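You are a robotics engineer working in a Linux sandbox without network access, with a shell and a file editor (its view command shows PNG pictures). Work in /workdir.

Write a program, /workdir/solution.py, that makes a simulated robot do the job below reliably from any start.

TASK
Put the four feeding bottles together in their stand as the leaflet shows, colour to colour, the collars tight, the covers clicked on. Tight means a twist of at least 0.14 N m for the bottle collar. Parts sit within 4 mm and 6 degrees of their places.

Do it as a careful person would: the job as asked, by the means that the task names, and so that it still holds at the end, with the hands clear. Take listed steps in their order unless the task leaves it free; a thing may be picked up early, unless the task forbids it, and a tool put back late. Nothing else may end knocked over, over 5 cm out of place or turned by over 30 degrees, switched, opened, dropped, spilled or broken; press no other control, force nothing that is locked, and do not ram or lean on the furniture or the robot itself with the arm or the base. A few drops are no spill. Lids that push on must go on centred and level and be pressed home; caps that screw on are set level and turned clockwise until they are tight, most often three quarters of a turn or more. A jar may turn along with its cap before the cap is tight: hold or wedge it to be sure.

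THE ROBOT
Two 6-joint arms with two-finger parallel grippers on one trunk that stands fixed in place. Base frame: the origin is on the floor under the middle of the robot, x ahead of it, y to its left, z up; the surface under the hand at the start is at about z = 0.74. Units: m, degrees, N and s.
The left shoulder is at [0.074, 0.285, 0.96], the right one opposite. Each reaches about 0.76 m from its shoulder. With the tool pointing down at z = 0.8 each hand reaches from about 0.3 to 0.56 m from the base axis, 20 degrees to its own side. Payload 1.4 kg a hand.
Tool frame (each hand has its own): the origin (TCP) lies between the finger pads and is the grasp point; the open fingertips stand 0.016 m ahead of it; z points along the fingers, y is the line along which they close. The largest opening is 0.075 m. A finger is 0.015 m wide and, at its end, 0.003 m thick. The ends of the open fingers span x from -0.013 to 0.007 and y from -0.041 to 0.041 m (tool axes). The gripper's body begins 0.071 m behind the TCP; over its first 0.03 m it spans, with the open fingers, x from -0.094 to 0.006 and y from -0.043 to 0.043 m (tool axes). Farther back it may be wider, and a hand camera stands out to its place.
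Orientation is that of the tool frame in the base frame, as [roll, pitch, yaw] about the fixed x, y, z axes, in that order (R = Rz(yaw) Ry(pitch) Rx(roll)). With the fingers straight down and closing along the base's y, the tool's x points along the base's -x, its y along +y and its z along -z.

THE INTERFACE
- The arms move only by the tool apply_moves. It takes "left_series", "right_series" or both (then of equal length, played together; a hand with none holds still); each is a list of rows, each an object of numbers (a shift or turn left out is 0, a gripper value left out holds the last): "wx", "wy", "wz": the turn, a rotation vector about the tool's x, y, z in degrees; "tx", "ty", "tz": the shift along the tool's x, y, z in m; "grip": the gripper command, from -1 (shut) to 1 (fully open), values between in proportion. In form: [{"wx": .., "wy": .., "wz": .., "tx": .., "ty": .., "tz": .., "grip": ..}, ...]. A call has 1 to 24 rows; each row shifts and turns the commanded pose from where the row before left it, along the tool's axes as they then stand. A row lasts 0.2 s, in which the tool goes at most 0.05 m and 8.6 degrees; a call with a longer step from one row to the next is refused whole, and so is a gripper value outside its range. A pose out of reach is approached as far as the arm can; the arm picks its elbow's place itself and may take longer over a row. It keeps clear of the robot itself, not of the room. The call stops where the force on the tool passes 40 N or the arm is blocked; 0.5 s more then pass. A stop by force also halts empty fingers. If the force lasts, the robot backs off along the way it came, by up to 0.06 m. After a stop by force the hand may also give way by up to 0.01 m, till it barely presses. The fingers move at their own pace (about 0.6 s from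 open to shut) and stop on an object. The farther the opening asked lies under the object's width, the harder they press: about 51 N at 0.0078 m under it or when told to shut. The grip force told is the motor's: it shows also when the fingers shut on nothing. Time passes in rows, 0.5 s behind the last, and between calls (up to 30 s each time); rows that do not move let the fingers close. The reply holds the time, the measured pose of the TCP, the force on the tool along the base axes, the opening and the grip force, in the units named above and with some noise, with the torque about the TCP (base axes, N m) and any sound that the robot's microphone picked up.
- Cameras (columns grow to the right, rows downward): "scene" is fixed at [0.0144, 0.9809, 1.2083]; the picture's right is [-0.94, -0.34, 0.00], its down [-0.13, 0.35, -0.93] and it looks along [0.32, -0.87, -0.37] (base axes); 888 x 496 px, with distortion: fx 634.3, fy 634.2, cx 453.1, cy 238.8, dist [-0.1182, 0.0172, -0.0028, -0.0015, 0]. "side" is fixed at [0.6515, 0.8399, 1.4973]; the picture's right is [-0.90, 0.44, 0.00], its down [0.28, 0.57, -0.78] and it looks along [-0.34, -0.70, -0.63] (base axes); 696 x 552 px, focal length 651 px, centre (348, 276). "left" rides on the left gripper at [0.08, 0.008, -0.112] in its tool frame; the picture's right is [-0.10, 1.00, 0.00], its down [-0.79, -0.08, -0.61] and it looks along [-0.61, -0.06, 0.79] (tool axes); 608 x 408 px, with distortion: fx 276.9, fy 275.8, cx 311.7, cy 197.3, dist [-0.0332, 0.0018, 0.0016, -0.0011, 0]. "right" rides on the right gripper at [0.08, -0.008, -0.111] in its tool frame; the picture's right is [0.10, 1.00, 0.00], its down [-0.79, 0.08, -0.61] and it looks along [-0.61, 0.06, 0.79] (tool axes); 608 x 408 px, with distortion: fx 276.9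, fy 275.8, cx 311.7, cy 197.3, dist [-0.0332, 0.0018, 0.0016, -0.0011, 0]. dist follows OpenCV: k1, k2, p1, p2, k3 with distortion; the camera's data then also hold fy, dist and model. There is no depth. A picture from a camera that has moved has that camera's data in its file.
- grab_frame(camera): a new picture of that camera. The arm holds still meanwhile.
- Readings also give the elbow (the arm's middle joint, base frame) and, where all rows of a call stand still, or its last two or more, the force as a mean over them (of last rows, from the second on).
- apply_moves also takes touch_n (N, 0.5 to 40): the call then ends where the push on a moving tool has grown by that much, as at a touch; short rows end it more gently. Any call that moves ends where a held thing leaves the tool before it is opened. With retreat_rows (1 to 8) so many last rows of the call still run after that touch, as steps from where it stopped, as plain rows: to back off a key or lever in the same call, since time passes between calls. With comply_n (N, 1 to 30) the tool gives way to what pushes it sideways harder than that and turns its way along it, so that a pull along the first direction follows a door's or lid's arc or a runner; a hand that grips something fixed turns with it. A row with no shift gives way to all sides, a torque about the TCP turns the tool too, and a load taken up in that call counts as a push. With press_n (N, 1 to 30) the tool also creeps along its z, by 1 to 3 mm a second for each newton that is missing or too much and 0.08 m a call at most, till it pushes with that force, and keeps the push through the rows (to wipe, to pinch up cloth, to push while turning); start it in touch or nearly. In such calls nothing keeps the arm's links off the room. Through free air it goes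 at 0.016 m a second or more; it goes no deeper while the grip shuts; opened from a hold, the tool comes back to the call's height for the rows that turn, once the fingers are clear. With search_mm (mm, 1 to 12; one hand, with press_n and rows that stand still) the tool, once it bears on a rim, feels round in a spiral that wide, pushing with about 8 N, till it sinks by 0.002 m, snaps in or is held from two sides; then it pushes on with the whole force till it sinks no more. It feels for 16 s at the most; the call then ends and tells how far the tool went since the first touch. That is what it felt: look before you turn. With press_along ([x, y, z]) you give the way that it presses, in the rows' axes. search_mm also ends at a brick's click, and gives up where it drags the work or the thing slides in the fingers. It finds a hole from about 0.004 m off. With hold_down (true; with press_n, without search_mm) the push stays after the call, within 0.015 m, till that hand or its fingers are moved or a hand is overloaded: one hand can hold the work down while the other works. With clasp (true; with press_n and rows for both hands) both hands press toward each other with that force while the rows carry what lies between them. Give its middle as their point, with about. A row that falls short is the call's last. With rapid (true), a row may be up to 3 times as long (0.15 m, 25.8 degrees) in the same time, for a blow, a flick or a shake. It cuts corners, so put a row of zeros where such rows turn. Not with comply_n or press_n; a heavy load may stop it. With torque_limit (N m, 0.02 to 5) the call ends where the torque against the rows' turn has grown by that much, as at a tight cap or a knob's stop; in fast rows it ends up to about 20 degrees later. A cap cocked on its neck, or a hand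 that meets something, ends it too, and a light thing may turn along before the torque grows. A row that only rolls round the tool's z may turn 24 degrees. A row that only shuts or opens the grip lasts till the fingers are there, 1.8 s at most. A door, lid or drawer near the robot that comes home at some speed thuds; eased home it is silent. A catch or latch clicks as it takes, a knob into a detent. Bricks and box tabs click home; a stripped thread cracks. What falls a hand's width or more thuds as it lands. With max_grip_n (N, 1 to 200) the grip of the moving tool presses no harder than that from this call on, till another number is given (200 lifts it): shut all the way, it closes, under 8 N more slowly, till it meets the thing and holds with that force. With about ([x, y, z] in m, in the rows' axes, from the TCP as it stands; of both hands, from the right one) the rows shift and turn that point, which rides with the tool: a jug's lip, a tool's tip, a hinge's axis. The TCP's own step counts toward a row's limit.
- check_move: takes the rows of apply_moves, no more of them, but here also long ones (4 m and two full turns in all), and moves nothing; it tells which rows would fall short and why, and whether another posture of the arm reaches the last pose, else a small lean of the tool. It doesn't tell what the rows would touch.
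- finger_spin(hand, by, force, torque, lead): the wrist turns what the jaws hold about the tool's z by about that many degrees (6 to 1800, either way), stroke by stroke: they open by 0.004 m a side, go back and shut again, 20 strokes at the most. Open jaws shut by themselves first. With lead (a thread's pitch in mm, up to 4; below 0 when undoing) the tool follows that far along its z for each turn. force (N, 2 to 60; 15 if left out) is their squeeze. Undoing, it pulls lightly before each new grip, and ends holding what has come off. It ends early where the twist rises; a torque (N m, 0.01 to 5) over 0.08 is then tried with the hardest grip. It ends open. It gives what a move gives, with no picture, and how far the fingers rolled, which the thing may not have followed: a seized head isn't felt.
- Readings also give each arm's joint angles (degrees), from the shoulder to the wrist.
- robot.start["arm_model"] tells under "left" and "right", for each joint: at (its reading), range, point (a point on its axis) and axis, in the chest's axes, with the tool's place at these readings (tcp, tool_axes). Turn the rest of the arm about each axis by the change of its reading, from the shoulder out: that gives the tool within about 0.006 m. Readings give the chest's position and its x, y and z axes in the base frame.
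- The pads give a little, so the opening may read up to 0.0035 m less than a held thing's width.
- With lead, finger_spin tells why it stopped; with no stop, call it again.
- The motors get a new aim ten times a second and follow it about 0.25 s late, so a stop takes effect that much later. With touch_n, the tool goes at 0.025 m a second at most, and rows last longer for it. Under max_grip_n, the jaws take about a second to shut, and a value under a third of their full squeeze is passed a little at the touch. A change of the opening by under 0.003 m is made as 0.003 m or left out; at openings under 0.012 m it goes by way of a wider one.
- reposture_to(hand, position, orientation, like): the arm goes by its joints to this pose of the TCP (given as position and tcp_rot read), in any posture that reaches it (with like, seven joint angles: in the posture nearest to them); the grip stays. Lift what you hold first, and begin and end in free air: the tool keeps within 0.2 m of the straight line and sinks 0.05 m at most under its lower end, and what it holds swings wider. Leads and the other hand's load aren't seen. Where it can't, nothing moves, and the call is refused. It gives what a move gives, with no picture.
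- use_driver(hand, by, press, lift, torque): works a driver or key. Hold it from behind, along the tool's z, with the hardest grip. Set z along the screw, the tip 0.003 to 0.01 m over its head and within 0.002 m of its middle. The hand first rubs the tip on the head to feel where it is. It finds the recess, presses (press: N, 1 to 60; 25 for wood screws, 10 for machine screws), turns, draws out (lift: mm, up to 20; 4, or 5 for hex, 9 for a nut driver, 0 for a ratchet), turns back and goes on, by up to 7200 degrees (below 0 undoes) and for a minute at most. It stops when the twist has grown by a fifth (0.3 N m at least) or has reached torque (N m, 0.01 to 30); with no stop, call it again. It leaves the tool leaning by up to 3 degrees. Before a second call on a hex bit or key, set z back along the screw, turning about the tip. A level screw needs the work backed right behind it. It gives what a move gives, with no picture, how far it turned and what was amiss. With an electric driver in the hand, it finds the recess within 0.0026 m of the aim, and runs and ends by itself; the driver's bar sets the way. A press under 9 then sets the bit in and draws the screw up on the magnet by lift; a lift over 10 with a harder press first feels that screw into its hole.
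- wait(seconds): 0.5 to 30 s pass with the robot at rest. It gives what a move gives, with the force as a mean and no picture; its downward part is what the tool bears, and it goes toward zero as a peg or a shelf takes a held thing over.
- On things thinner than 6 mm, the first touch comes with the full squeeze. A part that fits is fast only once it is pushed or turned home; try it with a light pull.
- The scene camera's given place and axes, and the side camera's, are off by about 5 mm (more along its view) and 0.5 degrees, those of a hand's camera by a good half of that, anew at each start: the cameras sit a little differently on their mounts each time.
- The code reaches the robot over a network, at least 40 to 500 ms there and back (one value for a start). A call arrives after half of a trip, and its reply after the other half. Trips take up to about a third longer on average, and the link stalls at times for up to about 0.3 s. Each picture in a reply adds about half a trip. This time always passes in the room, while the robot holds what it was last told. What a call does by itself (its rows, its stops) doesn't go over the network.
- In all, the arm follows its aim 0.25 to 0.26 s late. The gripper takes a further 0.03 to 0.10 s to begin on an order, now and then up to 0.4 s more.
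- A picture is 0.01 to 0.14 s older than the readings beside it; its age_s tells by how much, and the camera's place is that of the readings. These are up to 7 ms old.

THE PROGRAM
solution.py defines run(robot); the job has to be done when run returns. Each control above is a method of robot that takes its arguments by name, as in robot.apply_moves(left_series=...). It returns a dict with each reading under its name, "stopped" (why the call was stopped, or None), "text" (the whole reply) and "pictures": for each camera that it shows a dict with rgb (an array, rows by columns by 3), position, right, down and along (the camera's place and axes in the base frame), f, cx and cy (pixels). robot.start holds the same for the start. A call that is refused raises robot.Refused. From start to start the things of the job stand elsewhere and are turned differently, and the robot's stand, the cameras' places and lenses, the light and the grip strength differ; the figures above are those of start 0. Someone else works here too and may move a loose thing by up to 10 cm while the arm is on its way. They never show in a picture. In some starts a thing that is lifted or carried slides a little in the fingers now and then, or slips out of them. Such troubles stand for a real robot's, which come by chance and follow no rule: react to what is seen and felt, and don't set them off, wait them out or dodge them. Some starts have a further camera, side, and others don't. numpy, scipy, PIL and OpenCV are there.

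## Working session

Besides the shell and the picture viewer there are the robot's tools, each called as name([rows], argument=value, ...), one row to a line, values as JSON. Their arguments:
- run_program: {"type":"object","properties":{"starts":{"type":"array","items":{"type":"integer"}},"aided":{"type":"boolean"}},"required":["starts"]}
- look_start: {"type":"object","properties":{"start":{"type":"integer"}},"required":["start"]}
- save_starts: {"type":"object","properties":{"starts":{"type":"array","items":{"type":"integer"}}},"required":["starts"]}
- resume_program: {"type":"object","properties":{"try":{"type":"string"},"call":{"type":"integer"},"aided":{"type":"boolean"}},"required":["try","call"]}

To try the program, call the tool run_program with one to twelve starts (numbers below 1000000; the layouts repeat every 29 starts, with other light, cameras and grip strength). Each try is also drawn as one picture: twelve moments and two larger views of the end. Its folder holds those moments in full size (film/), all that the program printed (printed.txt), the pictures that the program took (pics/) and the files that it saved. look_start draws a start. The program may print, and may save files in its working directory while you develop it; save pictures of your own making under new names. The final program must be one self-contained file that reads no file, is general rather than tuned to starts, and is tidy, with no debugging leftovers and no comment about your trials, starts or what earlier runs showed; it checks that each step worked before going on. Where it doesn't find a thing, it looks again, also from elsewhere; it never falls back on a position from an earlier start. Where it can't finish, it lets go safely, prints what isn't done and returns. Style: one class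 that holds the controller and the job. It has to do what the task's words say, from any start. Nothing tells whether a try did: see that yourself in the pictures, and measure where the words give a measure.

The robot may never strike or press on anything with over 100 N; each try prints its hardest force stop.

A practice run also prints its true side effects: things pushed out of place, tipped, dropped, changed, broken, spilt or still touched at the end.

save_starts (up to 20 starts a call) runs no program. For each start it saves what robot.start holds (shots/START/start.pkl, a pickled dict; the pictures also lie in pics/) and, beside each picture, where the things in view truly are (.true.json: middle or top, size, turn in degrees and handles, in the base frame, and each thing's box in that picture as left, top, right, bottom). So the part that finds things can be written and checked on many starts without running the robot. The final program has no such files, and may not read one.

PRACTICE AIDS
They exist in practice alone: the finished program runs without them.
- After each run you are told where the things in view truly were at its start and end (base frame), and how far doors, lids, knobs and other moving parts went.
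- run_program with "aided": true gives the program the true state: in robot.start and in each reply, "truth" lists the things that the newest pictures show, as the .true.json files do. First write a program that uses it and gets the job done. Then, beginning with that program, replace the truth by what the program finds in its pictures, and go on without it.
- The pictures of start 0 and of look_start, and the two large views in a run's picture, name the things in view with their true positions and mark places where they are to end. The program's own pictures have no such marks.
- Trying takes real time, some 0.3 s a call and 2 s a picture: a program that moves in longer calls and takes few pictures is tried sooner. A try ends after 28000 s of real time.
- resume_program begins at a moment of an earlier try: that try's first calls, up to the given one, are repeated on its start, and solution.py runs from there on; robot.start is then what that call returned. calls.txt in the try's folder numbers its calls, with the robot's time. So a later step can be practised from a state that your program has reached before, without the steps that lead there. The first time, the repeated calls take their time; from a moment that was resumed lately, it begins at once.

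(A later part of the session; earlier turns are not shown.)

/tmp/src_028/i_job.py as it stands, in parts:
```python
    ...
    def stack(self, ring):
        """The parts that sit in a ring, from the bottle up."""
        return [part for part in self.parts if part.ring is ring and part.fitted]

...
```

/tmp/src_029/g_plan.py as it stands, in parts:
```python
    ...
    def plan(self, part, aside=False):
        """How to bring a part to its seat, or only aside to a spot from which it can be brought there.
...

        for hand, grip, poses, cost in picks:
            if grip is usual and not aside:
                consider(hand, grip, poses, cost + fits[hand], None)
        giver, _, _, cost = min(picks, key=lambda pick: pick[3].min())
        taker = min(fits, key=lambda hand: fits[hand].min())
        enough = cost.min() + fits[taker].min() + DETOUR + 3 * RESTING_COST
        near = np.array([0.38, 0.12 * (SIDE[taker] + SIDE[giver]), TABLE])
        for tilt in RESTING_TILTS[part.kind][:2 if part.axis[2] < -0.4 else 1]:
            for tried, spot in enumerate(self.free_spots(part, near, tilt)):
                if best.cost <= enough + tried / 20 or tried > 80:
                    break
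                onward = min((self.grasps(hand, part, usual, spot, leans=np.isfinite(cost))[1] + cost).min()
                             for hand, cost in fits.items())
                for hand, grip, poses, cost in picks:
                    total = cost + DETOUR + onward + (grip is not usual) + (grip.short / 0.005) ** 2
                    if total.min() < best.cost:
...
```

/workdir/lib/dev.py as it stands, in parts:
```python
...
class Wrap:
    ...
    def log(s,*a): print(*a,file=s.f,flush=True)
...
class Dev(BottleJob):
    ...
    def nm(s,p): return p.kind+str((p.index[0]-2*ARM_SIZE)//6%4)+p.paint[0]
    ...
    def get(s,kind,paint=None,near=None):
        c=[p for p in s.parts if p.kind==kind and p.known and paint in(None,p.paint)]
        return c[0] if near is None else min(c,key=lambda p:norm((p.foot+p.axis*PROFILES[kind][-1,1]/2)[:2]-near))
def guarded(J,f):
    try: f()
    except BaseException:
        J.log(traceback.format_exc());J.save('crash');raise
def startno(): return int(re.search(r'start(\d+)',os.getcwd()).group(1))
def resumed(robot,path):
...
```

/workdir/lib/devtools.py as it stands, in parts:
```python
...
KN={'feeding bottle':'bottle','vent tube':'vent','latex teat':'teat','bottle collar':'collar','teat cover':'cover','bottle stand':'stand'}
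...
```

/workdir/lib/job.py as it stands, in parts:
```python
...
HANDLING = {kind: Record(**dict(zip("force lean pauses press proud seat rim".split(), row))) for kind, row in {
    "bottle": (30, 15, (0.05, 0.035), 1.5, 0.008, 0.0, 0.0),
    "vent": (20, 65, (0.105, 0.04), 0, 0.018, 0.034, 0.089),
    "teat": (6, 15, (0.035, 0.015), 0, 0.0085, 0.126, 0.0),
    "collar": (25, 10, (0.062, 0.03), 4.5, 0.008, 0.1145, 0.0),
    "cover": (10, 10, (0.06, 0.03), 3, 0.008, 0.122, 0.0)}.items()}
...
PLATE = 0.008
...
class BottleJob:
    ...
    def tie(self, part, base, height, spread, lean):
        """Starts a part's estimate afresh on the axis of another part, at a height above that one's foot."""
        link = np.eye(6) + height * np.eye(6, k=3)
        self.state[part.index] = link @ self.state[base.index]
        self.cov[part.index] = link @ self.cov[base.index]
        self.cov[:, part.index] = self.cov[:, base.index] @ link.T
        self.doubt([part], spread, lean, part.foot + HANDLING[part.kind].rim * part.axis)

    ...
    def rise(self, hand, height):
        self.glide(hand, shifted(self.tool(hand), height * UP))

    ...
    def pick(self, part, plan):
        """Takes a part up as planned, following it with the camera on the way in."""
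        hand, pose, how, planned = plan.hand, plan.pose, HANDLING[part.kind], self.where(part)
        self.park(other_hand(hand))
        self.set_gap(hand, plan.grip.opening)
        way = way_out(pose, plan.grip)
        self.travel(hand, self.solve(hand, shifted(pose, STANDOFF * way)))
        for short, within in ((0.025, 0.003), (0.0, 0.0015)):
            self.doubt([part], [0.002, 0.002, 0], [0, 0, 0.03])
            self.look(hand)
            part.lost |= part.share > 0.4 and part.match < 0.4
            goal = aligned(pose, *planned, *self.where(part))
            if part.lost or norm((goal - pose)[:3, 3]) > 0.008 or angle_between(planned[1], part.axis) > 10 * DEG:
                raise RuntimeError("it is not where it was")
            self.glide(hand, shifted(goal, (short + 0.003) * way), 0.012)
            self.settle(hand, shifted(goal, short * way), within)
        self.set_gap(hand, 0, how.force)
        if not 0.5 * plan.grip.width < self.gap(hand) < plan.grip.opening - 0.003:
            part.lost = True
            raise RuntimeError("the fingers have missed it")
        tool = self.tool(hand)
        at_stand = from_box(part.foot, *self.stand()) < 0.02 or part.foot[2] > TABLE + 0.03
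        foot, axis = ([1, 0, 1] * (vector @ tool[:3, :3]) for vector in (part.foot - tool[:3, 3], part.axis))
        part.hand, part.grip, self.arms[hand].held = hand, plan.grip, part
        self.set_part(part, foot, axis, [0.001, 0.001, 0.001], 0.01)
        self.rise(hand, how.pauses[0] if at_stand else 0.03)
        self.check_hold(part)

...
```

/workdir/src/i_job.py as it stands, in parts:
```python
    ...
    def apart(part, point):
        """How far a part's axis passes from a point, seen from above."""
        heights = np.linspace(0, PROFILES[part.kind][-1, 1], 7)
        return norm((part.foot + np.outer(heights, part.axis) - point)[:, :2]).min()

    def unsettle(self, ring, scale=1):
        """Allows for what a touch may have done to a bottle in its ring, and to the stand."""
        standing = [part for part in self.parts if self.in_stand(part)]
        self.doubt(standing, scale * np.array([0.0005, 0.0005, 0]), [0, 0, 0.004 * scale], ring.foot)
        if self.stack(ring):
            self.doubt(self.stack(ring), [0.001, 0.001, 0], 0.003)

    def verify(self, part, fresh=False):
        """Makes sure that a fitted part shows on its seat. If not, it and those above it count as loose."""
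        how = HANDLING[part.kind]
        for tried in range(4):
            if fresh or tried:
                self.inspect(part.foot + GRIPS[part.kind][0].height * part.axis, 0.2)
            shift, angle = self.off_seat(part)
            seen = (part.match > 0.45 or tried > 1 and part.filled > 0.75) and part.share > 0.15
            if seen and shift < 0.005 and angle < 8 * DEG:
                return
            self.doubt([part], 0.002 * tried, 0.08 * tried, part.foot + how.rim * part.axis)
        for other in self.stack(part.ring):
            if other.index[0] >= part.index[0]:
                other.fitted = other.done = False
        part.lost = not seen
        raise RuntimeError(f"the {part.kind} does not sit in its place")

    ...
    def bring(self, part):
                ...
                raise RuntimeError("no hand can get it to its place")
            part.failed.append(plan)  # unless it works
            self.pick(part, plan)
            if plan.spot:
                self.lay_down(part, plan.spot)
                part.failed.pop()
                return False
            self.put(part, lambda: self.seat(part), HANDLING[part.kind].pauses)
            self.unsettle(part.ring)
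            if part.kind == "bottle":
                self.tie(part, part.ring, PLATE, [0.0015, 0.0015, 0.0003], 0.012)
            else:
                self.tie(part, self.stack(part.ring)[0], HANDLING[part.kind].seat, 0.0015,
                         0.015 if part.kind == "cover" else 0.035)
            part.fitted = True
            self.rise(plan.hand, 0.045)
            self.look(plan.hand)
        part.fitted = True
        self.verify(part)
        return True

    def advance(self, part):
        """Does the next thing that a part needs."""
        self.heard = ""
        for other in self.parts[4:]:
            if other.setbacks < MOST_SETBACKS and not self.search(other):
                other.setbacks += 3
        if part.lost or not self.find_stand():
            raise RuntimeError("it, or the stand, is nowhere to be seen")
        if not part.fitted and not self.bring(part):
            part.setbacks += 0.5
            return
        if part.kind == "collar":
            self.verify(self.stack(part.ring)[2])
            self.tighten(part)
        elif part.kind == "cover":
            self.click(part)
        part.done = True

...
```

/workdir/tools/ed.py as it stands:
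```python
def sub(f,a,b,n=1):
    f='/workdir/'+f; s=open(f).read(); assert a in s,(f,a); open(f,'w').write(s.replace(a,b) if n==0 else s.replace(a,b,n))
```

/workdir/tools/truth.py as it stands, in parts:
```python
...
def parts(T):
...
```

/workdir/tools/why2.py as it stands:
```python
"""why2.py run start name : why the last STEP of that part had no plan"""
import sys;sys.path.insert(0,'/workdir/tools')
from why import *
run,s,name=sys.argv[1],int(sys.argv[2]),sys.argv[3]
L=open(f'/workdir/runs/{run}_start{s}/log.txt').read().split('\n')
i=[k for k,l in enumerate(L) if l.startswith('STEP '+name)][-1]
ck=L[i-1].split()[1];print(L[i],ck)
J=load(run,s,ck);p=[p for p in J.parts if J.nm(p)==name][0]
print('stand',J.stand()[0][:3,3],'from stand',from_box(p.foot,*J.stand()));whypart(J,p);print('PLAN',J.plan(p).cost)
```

```bash
cd /workdir && python3 - <<'E'
import sys;sys.path.insert(0,'tools')
from ed import sub
sub('src/g_plan.py',"[:2 if part.axis[2] < -0.4 else 1]","[:2 if part.axis[2] < 0.9 else 1]")
sub('src/i_job.py',"""            self.unsettle(part.ring)
            if part.kind == "bottle":
                self.tie(part, part.ring, PLATE, [0.0015, 0.0015, 0.0003], 0.012)
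            else:
                self.tie(part, self.stack(part.ring)[0], HANDLING[part.kind].seat, 0.0015,
                         0.015 if part.kind == "cover" else 0.035)
            part.fitted = True
            self.rise(plan.hand, 0.045)
""","""            self.expect_seated(part)
            self.rise(plan.hand, 0.045)
""")
sub('src/i_job.py',"""    def verify(self, part, fresh=False):
""",'''    def expect_seated(self, part):
        """Takes a part to be on its seat, till a look tells otherwise."""
        self.unsettle(part.ring)
        if part.kind == "bottle":
            self.tie(part, part.ring, PLATE, [0.0015, 0.0015, 0.0003], 0.012)
        else:
            self.tie(part, self.stack(part.ring)[0], HANDLING[part.kind].seat, 0.0015,
                     0.015 if part.kind == "cover" else 0.035)
        part.known, part.lost, part.fitted = True, False, True

    def verify(self, part, fresh=False):
''')
sub('src/i_job.py',"""        self.heard = ""
        for other in self.parts[4:]:
""","""        self.heard = ""
        if not part.known and self.apart(part, part.ring.foot) < 0.015:  # it has slipped out right over its seat
            self.expect_seated(part)
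            self.verify(part, fresh=True)
        for other in self.parts[4:]:
""")
E
tools/build.sh; sed -i "s/whypart(J,p);print('PLAN',J.plan(p).cost)/t=time.time();r=J.plan(p);print('PLAN',r.cost,getattr(r,'spot',None),time.time()-t)/" tools/why2.py
for a in "95 bottle3g" "95 teat1y"  "43 bottle2y" "44 teat2y" "44 cover2y" "48 teat3y" "48 cover2y"; do echo "=== $a"; python3 tools/why2.py 034 $a; done 2>&1 | cut -c1-170
```

```text
=== 95 bottle3g
STEP bottle3g ring green setbacks 8 t 974 cpu 382 [559.19 132.64 773.42] [ 0.99  0.13 -0.1 ] 440
stand [0.53 0.05 0.74] from stand 0.025228568963413196
PLAN 10.945250782242884 (array([0.38, 0.5 , 0.77]), array([ 0.71, -0.71,  0.  ])) 3.613701343536377
=== 95 teat1y
STEP teat1y ring pink setbacks 8 t 1275 cpu 470 [352.2  231.   765.31] [ 0.86 -0.4  -0.33] 615
stand [0.53 0.05 0.74] from stand 0.14083355599264624
PLAN 34.565211308751444 (array([0.42, 0.29, 0.76]), array([-0.06,  0.94, -0.33])) 3.5076026916503906
=== 43 bottle2y
STEP bottle2y ring yellow setbacks 8 t 434 cpu 210 [581.68  51.01 764.46] [ 0.89  0.47 -0.  ] 179
stand [0.43 0.12 0.74] from stand 0.09490154060142048
PLAN 5.780278909803221 (array([0.47, 0.54, 0.77]), array([-0.71,  0.71,  0.  ])) 5.978873252868652
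=== 44 teat2y
STEP teat2y ring green setbacks 8 t 1310 cpu 573 [ 429.56 -137.    757.62] [ 0.47  0.82 -0.33] 702
stand [0.41 0.1  0.74] from stand 0.05998701064053241
PLAN 7.759262970632848 (array([ 0.5 , -0.33,  0.76]), array([-0.06,  0.94, -0.33])) 9.060895204544067
=== 44 cover2y
STEP cover2y ring yellow setbacks 8 t 2151 cpu 758 [308.72 179.44 769.09] [ 0.92 -0.27 -0.26] 1189
stand [0.41 0.1  0.74] from stand 0.0692701052034565
PLAN 6.360395306061561 (array([0.38, 0.41, 0.77]), array([ 0.  ,  1.  , -0.03])) 9.876959800720215
=== 48 teat3y
STEP teat3y ring pink setbacks 8 t 1194 cpu 271 [357.4  169.58 757.2 ] [ 0.99  0.16 -0.07] 559
stand [0.43 0.1  0.74] from stand 0.02874906795596828
PLAN 9.879203172888143 (array([ 0.3 , -0.25,  0.76]), array([ 0.19, -0.93, -0.33])) 8.836862802505493
=== 48 cover2y
STEP cover2y ring yellow setbacks 8 t 2494 cpu 603 [610.82 -11.17 768.74] [ 0.96 -0.04 -0.28] 1110
stand [0.44 0.1  0.74] from stand 0.12574486699591647
PLAN 11.709545172836922 (array([ 0.31, -0.27,  0.77]), array([ 0.  ,  1.  , -0.03])) 15.541698217391968
```

```bash
cd /workdir && for a in "43 bottle2y" "44 teat2y" "44 cover2y" "48 teat3y" "48 cover2y" "56 vent0p"; do set -- $a; echo $a; grep -B1 "^STEP $2" runs/034_start$1/log.txt | grep -v "^--" | cut -c1-60 | paste - - | head -4; done
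cat > tools/redo.py <<'E'
import sys;sys.path.insert(0,'/workdir/lib')
from dev import *
def run(robot):
    run_,ck,name=open('/workdir/tools/redo_%d.txt'%startno()).read().split()
    J=resumed(robot,'/workdir/runs/%s_start%d/ck_%s.pkl'%(run_,startno(),ck));J.cap=1e9
    p=[p for p in J.parts if J.nm(p)==name][0];p.setbacks=0
    J.next_part=lambda:None if p.done or p.setbacks>5 else p
    guarded(J,J.work);J.log('END',p.done,[(t['name'],np.round(t['centre'],3),t['tilt']) for t in J.robot.truth if KN.get(t['name'])==p.kind]);print('done',p.done)
E
cp tools/redo.py solution.py
```

```text
43 bottle2y
CHECKPOINT 79 79	STEP bottle2y ring yellow setbacks 0 t 135 cpu 34 [574.55 34
CHECKPOINT 96 96	STEP bottle2y ring yellow setbacks 1 t 176 cpu 52 [523.   18
CHECKPOINT 104 104	STEP bottle2y ring yellow setbacks 2 t 220 cpu 83 [580.99  5
CHECKPOINT 167 167	STEP bottle2y ring yellow setbacks 3 t 356 cpu 147 [581.68  
44 teat2y
CHECKPOINT 579 579	STEP teat2y ring green setbacks 0 t 953 cpu 295 [ 508.49 -28
CHECKPOINT 597 597	STEP teat2y ring green setbacks 1 t 979 cpu 298 [409.06 -58.
CHECKPOINT 604 604	STEP teat2y ring green setbacks 2 t 1017 cpu 336 [ 429.92 -1
CHECKPOINT 691 691	STEP teat2y ring green setbacks 3 t 1148 cpu 385 [ 429.56 -1
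44 cover2y
CHECKPOINT 985 985	STEP cover2y ring yellow setbacks 0 t 1787 cpu 647 [ 337.39 
CHECKPOINT 1001 1001	STEP cover2y ring yellow setbacks 1 t 1813 cpu 651 [388.53  
CHECKPOINT 1012 1012	STEP cover2y ring yellow setbacks 2 t 1842 cpu 667 [306.8  1
CHECKPOINT 1179 1179	STEP cover2y ring yellow setbacks 3 t 2091 cpu 708 [308.72 1
48 teat3y
CHECKPOINT 520 520	STEP teat3y ring pink setbacks 0 t 1068 cpu 213 [332.9  230.
CHECKPOINT 539 539	STEP teat3y ring pink setbacks 1 t 1107 cpu 216 [361.66 202.
CHECKPOINT 546 546	STEP teat3y ring pink setbacks 2 t 1128 cpu 225 [357.4  169.
CHECKPOINT 549 549	STEP teat3y ring pink setbacks 3 t 1140 cpu 233 [357.4  169.
48 cover2y
CHECKPOINT 1066 1066	STEP cover2y ring yellow setbacks 0 t 2202 cpu 371 [ 413.61 
CHECKPOINT 1084 1084	STEP cover2y ring yellow setbacks 1 t 2238 cpu 372 [ 524.05 
CHECKPOINT 1092 1092	STEP cover2y ring yellow setbacks 2 t 2286 cpu 406 [610.82 -
CHECKPOINT 1095 1095	STEP cover2y ring yellow setbacks 3 t 2321 cpu 438 [610.82 -
56 vent0p
CHECKPOINT 168 168	STEP vent0p ring green setbacks 0 t 338 cpu 113 [313.23   8.
CHECKPOINT 185 185	STEP vent0p ring green setbacks 1 t 367 cpu 116 [434.8  -80.
```

```bash
cd /workdir && echo "034 104 bottle2y" > tools/redo_43.txt; echo "034 604 teat2y" > tools/redo_44.txt; echo "034 1092 cover2y" > tools/redo_48.txt; echo "034 185 vent0p" > tools/redo_56.txt
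```

```text
(no output)
```

resume_program(try="034_start43", call=104, aided=true)

```text
start 43: the program ran to its end; ended at 326 s after 59 calls; force stops 0; side effects: none; picture: runs/035_start43/film.png
truly, at the start (base frame, m): bottle stand middle [0.417, 0.117, 0.758], turned -79.0 degrees; feeding bottle middle [0.472, 0.639, 0.802], turned -106.0 degrees; vent tube middle [0.213, 0.439, 0.75], turned 113.0 degrees; latex teat middle [0.258, -0.093, 0.76], turned -103.0 degrees; feeding bottle middle [0.527, 0.541, 0.802], turned -160.0 degrees; vent tube middle [0.251, 0.511, 0.751], turned -174.0 degrees; latex teat middle [0.279, -0.168, 0.76], turned 49.0 degrees; feeding bottle middle [0.567, 0.341, 0.802], turned -140.0 degrees; vent tube middle [0.391, 0.403, 0.751], turned -59.0 degrees; latex teat middle [0.296, 0.099, 0.76], turned -83.0 degrees; feeding bottle middle [0.392, 0.492, 0.802], turned 55.0 degrees; vent tube middle [0.572, 0.247, 0.751], turned 10.0 degrees; latex teat middle [0.306, -0.251, 0.76], turned 180.0 degrees; bottle collar middle [0.381, -0.198, 0.75], turned -99.0 degrees; teat cover middle [0.566, -0.118, 0.765], turned -120.0 degrees; bottle collar middle [0.225, 0.008, 0.75], turned -12.0 degrees
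truly, at the end (base frame, m): bottle stand middle [0.417, 0.117, 0.758], turned -79.0 degrees; feeding bottle middle [0.397, 0.251, 0.81], turned -141.0 degrees; vent tube middle [0.213, 0.439, 0.75], turned 113.0 degrees; latex teat middle [0.258, -0.093, 0.76], turned -103.0 degrees; feeding bottle middle [0.527, 0.541, 0.802], turned -160.0 degrees; vent tube middle [0.251, 0.511, 0.751], turned -174.0 degrees; latex teat middle [0.279, -0.168, 0.76], turned 49.0 degrees; feeding bottle middle [0.431, 0.074, 0.81], turned 79.0 degrees; vent tube middle [0.391, 0.403, 0.751], turned -59.0 degrees; latex teat middle [0.296, 0.099, 0.76], turned -83.0 degrees; feeding bottle middle [0.392, 0.492, 0.802], turned 55.0 degrees; vent tube middle [0.628, 0.337, 0.751], turned 43.0 degrees; latex teat middle [0.306, -0.251, 0.76], turned 180.0 degrees; bottle collar middle [0.381, -0.198, 0.75], turned -99.0 degrees; teat cover middle [0.566, -0.118, 0.765], turned -120.0 degrees; bottle collar middle [0.225, 0.008, 0.75], turned -12.0 degrees
done True
```

resume_program(try="034_start56", call=185, aided=true)

```text
start 56: the program ran to its end; ended at 376 s after 3 calls; force stops 0; side effects: none; picture: runs/036_start56/film.png
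truly, at the start (base frame, m): bottle stand middle [0.429, 0.05, 0.758], turned -89.0 degrees; feeding bottle middle [0.592, 0.158, 0.802], turned -168.0 degrees; vent tube middle [0.265, 0.247, 0.755], turned 81.0 degrees; latex teat middle [0.338, 0.169, 0.76], turned -38.0 degrees; feeding bottle middle [0.574, 0.43, 0.802], turned 154.0 degrees; vent tube middle [0.34, 0.449, 0.751], turned 47.0 degrees; latex teat middle [0.231, -0.122, 0.76], turned 6.0 degrees; feeding bottle middle [0.438, 0.306, 0.802], turned -137.0 degrees; vent tube middle [0.331, -0.039, 0.751], turned 18.0 degrees; latex teat middle [0.552, -0.047, 0.76], turned -71.0 degrees; feeding bottle middle [0.256, 0.44, 0.802], turned 30.0 degrees; vent tube middle [0.541, 0.072, 0.751], turned -26.0 degrees; latex teat middle [0.285, 0.024, 0.76], turned 133.0 degrees; bottle collar middle [0.398, -0.335, 0.75], turned -120.0 degrees; teat cover middle [0.502, -0.458, 0.765], turned -172.0 degrees; bottle collar middle [0.29, -0.214, 0.75], turned -22.0 degrees
truly, at the end (base frame, m): bottle stand middle [0.429, 0.05, 0.758], turned -89.0 degrees; feeding bottle middle [0.431, 0.186, 0.81], turned -168.0 degrees; vent tube middle [0.265, 0.247, 0.755], turned 81.0 degrees; latex teat middle [0.338, 0.169, 0.76], turned -38.0 degrees; feeding bottle middle [0.432, 0.094, 0.81], turned 73.0 degrees; vent tube middle [0.34, 0.449, 0.751], turned 47.0 degrees; latex teat middle [0.231, -0.122, 0.76], turned 6.0 degrees; feeding bottle middle [0.433, 0.005, 0.81], turned 156.0 degrees; vent tube middle [0.436, -0.085, 0.831], turned 66.0 degrees; latex teat middle [0.552, -0.047, 0.76], turned -71.0 degrees; feeding bottle middle [0.437, -0.086, 0.81], turned 10.0 degrees; vent tube middle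 [0.541, 0.072, 0.751], turned -26.0 degrees; latex teat middle [0.285, 0.024, 0.76], turned 133.0 degrees; bottle collar middle [0.398, -0.335, 0.75], turned -120.0 degrees; teat cover middle [0.502, -0.458, 0.765], turned -172.0 degrees; bottle collar middle [0.29, -0.214, 0.75], turned -22.0 degrees
done True
```

resume_program(try="034_start44", call=604, aided=true)

```text
start 44: the program ran to its end; ended at 1086 s after 54 calls; force stops 0; side effects: none; picture: runs/037_start44/film.png
truly, at the start (base frame, m): bottle stand middle [0.418, 0.112, 0.758], turned -94.0 degrees; feeding bottle middle [0.577, 0.454, 0.802], turned -44.0 degrees; vent tube middle [0.22, 0.113, 0.751], turned -165.0 degrees; latex teat middle [0.214, 0.019, 0.76], turned 72.0 degrees; feeding bottle middle [0.511, 0.359, 0.802], turned -16.0 degrees; vent tube middle [0.316, 0.063, 0.751], turned 103.0 degrees; latex teat middle [0.605, 0.074, 0.76], turned -147.0 degrees; feeding bottle middle [0.283, 0.423, 0.802], turned -171.0 degrees; vent tube middle [0.214, 0.328, 0.754], turned 107.0 degrees; latex teat middle [0.257, -0.175, 0.76], turned 43.0 degrees; feeding bottle middle [0.412, 0.38, 0.802], turned 144.0 degrees; vent tube middle [0.533, 0.161, 0.751], turned 68.0 degrees; latex teat middle [0.524, -0.271, 0.76], turned -98.0 degrees; bottle collar middle [0.31, -0.006, 0.75], turned 134.0 degrees; teat cover middle [0.605, -0.002, 0.765], turned -45.0 degrees; bottle collar middle [0.291, -0.255, 0.75], turned 159.0 degrees
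truly, at the end (base frame, m): bottle stand middle [0.418, 0.112, 0.758], turned -94.0 degrees; feeding bottle middle [0.432, 0.246, 0.81], turned 2.0 degrees; vent tube middle [0.42, 0.066, 0.831], turned 137.0 degrees; latex teat middle [0.214, 0.019, 0.76], turned 72.0 degrees; feeding bottle middle [0.424, 0.156, 0.81], turned -46.0 degrees; vent tube middle [0.433, 0.247, 0.831], turned -180.0 degrees; latex teat middle [0.605, 0.074, 0.76], turned -147.0 degrees; feeding bottle middle [0.42, 0.067, 0.81], turned -50.0 degrees; vent tube middle [0.414, -0.022, 0.831], turned 120.0 degrees; latex teat middle [0.254, -0.177, 0.76], turned 43.0 degrees; feeding bottle middle [0.413, -0.023, 0.81], turned -17.0 degrees; vent tube middle [0.425, 0.156, 0.831], turned 136.0 degrees; latex teat middle [0.414, -0.019, 0.895], turned -180.0 degrees; bottle collar middle [0.311, 0.001, 0.75], turned 133.0 degrees; teat cover middle [0.605, -0.002, 0.765], turned -45.0 degrees; bottle collar middle [0.291, -0.255, 0.75], turned 159.0 degrees
done True
```

resume_program(try="034_start48", call=1092, aided=true)

```text
start 48: the program ran to its end; ended at 2506 s after 60 calls; force stops 0; side effects: none; picture: runs/038_start48/film.png
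truly, at the start (base frame, m): bottle stand middle [0.429, 0.101, 0.758], turned -86.0 degrees; feeding bottle middle [0.701, 0.324, 0.802], turned -140.0 degrees; vent tube middle [0.475, 0.571, 0.751], turned 9.0 degrees; latex teat middle [0.333, 0.229, 0.76], turned -79.0 degrees; feeding bottle middle [0.563, 0.166, 0.802], turned -47.0 degrees; vent tube middle [0.26, 0.405, 0.751], turned 151.0 degrees; latex teat middle [0.282, -0.007, 0.76], turned -49.0 degrees; feeding bottle middle [0.386, 0.59, 0.802], turned 175.0 degrees; vent tube middle [0.53, 0.262, 0.751], turned 8.0 degrees; latex teat middle [0.325, -0.283, 0.76], turned 46.0 degrees; feeding bottle middle [0.499, 0.408, 0.802], turned -118.0 degrees; vent tube middle [0.345, 0.162, 0.751], turned 37.0 degrees; latex teat middle [0.444, -0.282, 0.76], turned 38.0 degrees; bottle collar middle [0.525, -0.46, 0.75], turned 10.0 degrees; teat cover middle [0.585, 0.083, 0.765], turned -82.0 degrees; bottle collar middle [0.587, -0.081, 0.75], turned 179.0 degrees
truly, at the end (base frame, m): bottle stand middle [0.429, 0.101, 0.758], turned -86.0 degrees; feeding bottle middle [0.425, 0.237, 0.81], turned -44.0 degrees; vent tube middle [0.425, 0.238, 0.831], turned 123.0 degrees; latex teat middle [0.376, 0.174, 0.755], turned 105.0 degrees; feeding bottle middle [0.43, 0.147, 0.81], turned 171.0 degrees; vent tube middle [0.429, 0.146, 0.831], turned -52.0 degrees; latex teat middle [0.429, 0.146, 0.894], turned -48.0 degrees; feeding bottle middle [0.436, 0.057, 0.81], turned -157.0 degrees; vent tube middle [0.436, 0.058, 0.831], turned -179.0 degrees; latex teat middle [0.441, -0.034, 0.894], turned -2.0 degrees; feeding bottle middle [0.441, -0.034, 0.81], turned 125.0 degrees; vent tube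 middle [0.441, -0.034, 0.831], turned 129.0 degrees; latex teat middle [0.436, 0.058, 0.894], turned -85.0 degrees; bottle collar middle [0.525, -0.46, 0.75], turned 10.0 degrees; teat cover middle [0.585, 0.083, 0.765], turned -82.0 degrees; bottle collar middle [0.43, 0.147, 0.87], turned -68.0 degrees
The cover for the yellow ring: it is not where it was.
The cover for the yellow ring: it is not where it was.
The cover for the yellow ring: it is not where it was.
The cover for the yellow ring: it is not where it was.
The cover for the yellow ring: it is not where it was.
The cover for the yellow ring: it is not where it was.
done False
```

```bash
cd /workdir; grep -E "STEP|TROUBLE|look|PLAN|END" runs/038_start48/log.txt | cut -c1-260 | head -50; grep END runs/037_start44/log.txt | cut -c1-400
```

```text
STEP cover2y ring yellow setbacks 0 t 0 cpu 1 [610.82 -11.17 768.74] [ 0.96 -0.04 -0.28]
 PLAN 11.7 cover2y right h42 z [ 0.52  0.33 -0.79] lean 135 (array([ 0.31, -0.27,  0.77]), array([ 0.  ,  1.  , -0.03])) cpu 14.3
  look 220 #1096 right covy57
  look 221 #1099 right covp82 covy7 LOST:cover2y[611. -11. 769.]
TROUBLE cover2y RuntimeError('it is not where it was') ['bring', 'pick']
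STEP cover2y ring yellow setbacks 1 t 2324 cpu 19 [611.42 -10.96 768.96] [ 0.96 -0.07 -0.29]
  look 222 #1104 right rinp100 rinb100 riny100 ring96 botp94 botb85 boty100 botg93 colb88 coly92 colg100 covp95 covb71 covy86 covg41 FOUND:cover2y[612. -10. 769.]
 PLAN 12.6 cover2y right h44 z [ 0.54  0.43 -0.72] lean 135 (array([ 0.31, -0.27,  0.77]), array([ 0.  ,  1.  , -0.03])) cpu 15.1
  look 223 #1107 right covy45
  look 224 #1110 right covp0 covy37
TROUBLE cover2y RuntimeError('it is not where it was') ['bring', 'pick']
STEP cover2y ring yellow setbacks 2 t 2358 cpu 35 [609.48  -8.09 768.93] [ 0.95 -0.09 -0.29]
  look 225 #1116 left botg80 teay100 colg100 covp100 covy73 covg25 FOUND:cover2y[609. -10. 769.]
 PLAN 13.4 cover2y right h42 z [ 0.58  0.31 -0.76] lean 140 (array([ 0.31, -0.27,  0.77]), array([ 0.  ,  1.  , -0.03])) cpu 14.1
  look 226 #1120 right covy37
TROUBLE cover2y RuntimeError('it is not where it was') ['bring', 'pick']
STEP cover2y ring yellow setbacks 3 t 2399 cpu 50 [609.15 -10.39 769.11] [ 0.96 -0.02 -0.29]
  look 227 #1125 right rinp92 rinb100 riny100 ring100 botp100 botb95 boty96 botg91 colb88 coly91 colg100 covp95 covb64 covy88 covg42 FOUND:cover2y[612. -10. 769.]
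 PLAN 14.2 cover2y right h44 z [ 0.53  0.44 -0.72] lean 135 (array([ 0.31, -0.27,  0.77]), array([ 0.  ,  1.  , -0.03])) cpu 15.5
  look 228 #1128 right covy36
TROUBLE cover2y RuntimeError('it is not where it was') ['bring', 'pick']
STEP cover2y ring yellow setbacks 4 t 2430 cpu 66 [611.57 -10.25 769.1 ] [ 0.96 -0.02 -0.29]
  look 229 #1134 left botg92 colp85 colg100 covp100 covy67 covg20 FOUND:cover2y[609. -11. 769.]
 PLAN 14.6 cover2y right h42 z [ 0.57  0.32 -0.76] lean 140 (array([ 0.31, -0.27,  0.77]), array([ 0.  ,  1.  , -0.03])) cpu 13.9
  look 230 #1138 right covy36
TROUBLE cover2y RuntimeError('it is not where it was') ['bring', 'pick']
STEP cover2y ring yellow setbacks 5 t 2471 cpu 81 [609.33 -10.73 769.17] [ 0.96  0.   -0.3 ]
  look 231 #1143 right rinp100 rinb100 riny100 ring97 botp100 botb90 boty100 botg93 colb88 coly95 colg100 covp95 covb57 covy92 covg28 FOUND:cover2y[612. -10. 769.]
 PLAN 15.7 cover2y right h44 z [ 0.52  0.45 -0.73] lean 135 (array([ 0.31, -0.27,  0.77]), array([ 0.  ,  1.  , -0.03])) cpu 15.1
  look 232 #1146 right covy46
  look 233 #1149 right covp85 covy35
TROUBLE cover2y RuntimeError('it is not where it was') ['bring', 'pick']
END False [('teat cover', array([0.58, 0.08, 0.77]), 0)]
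END True [('latex teat', array([0.21, 0.02, 0.76]), 0), ('latex teat', array([0.6 , 0.07, 0.76]), 0), ('latex teat', array([ 0.25, -0.18,  0.76]), 0), ('latex teat', array([ 0.41, -0.02,  0.9 ]), 6)]
```

```bash
cd /workdir && cp lib/job.py solution.py && python3 - <<'E'
import cv2,pickle,numpy as np
ims=[]
for n in (222,223,224,226):
    a=cv2.imread('runs/038_start48/d/%03d.jpg'%n);ims.append(cv2.resize(a,(912,465)))
cv2.imwrite('v/a.jpg',np.vstack([np.hstack(ims[:2]),np.hstack(ims[2:])]))
E
```

```text
(no output)
```

View /workdir/v/a.jpg

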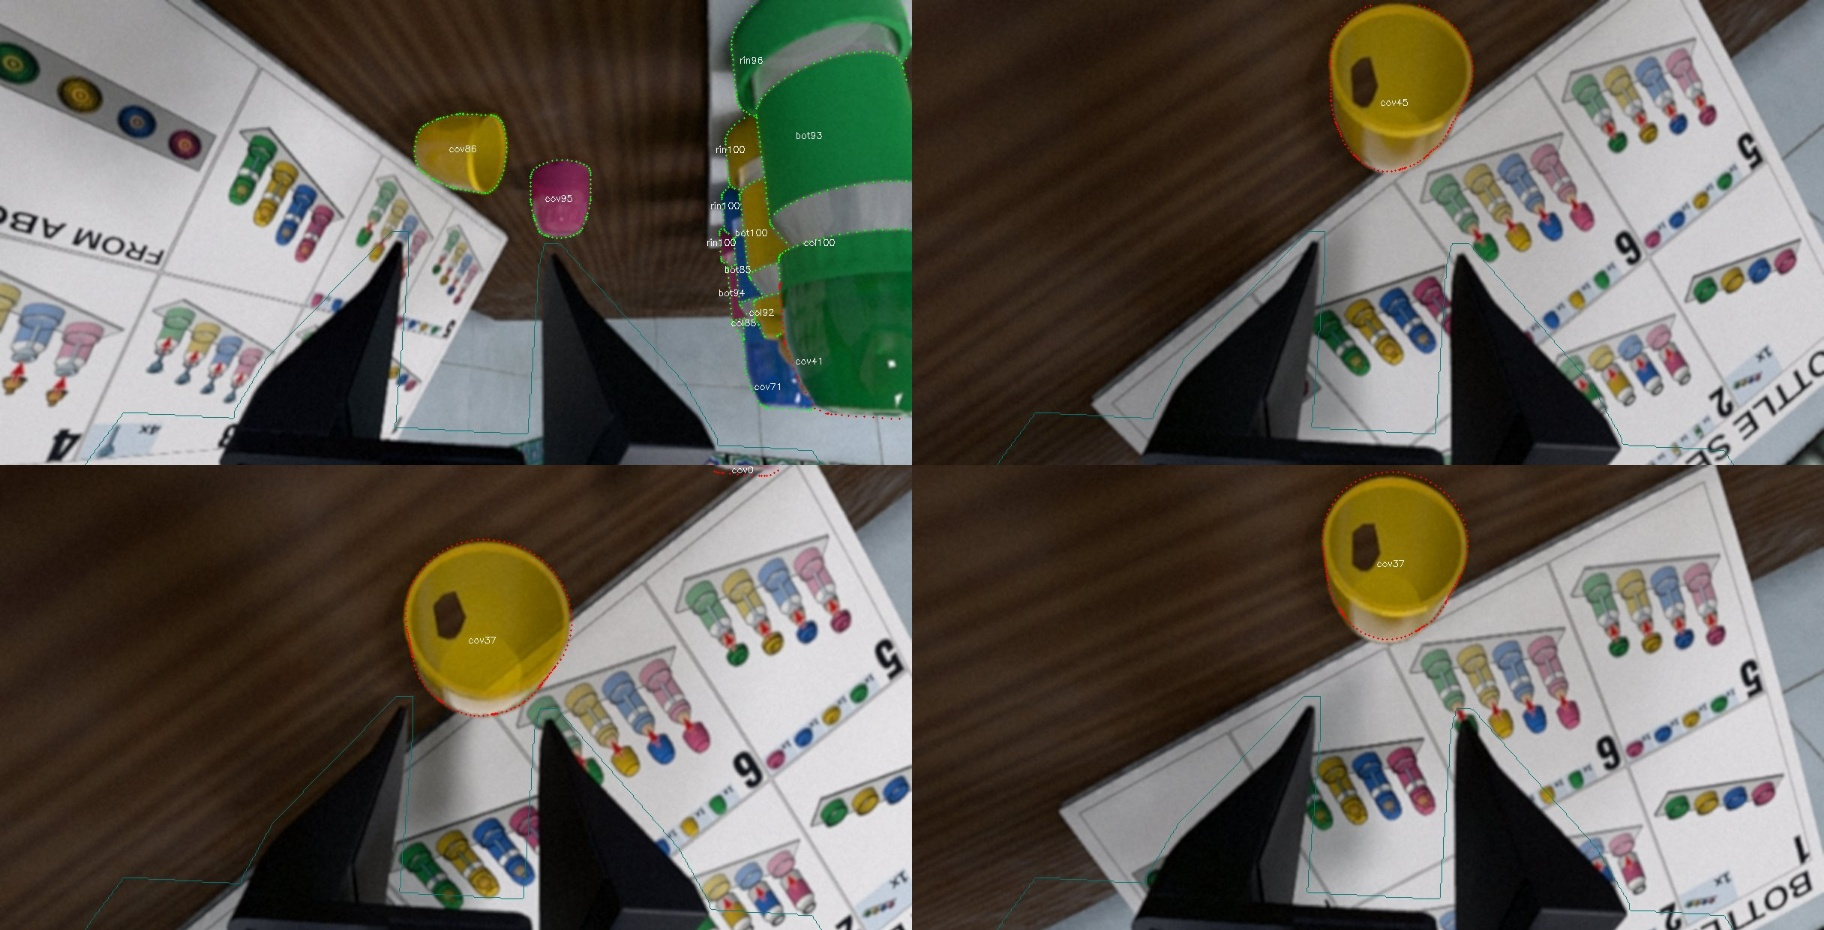

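```bash
cd /workdir && python3 - <<'E'
import sys;sys.path.insert(0,'tools')
from ed import sub
sub('src/h_handle.py',"part.lost |= part.share > 0.4 and part.match < 0.4\n","part.lost |= part.share > 0.4 and part.match < 0.4 and not (part.setbacks and part.filled > 0.85)\n")
E
tools/build.sh; awk 'length>120' lib/job.py; cp lib/job.py solution.py; cp -r src /tmp/src_039; python3 -c "import solution"
```

```text
(no output)
```

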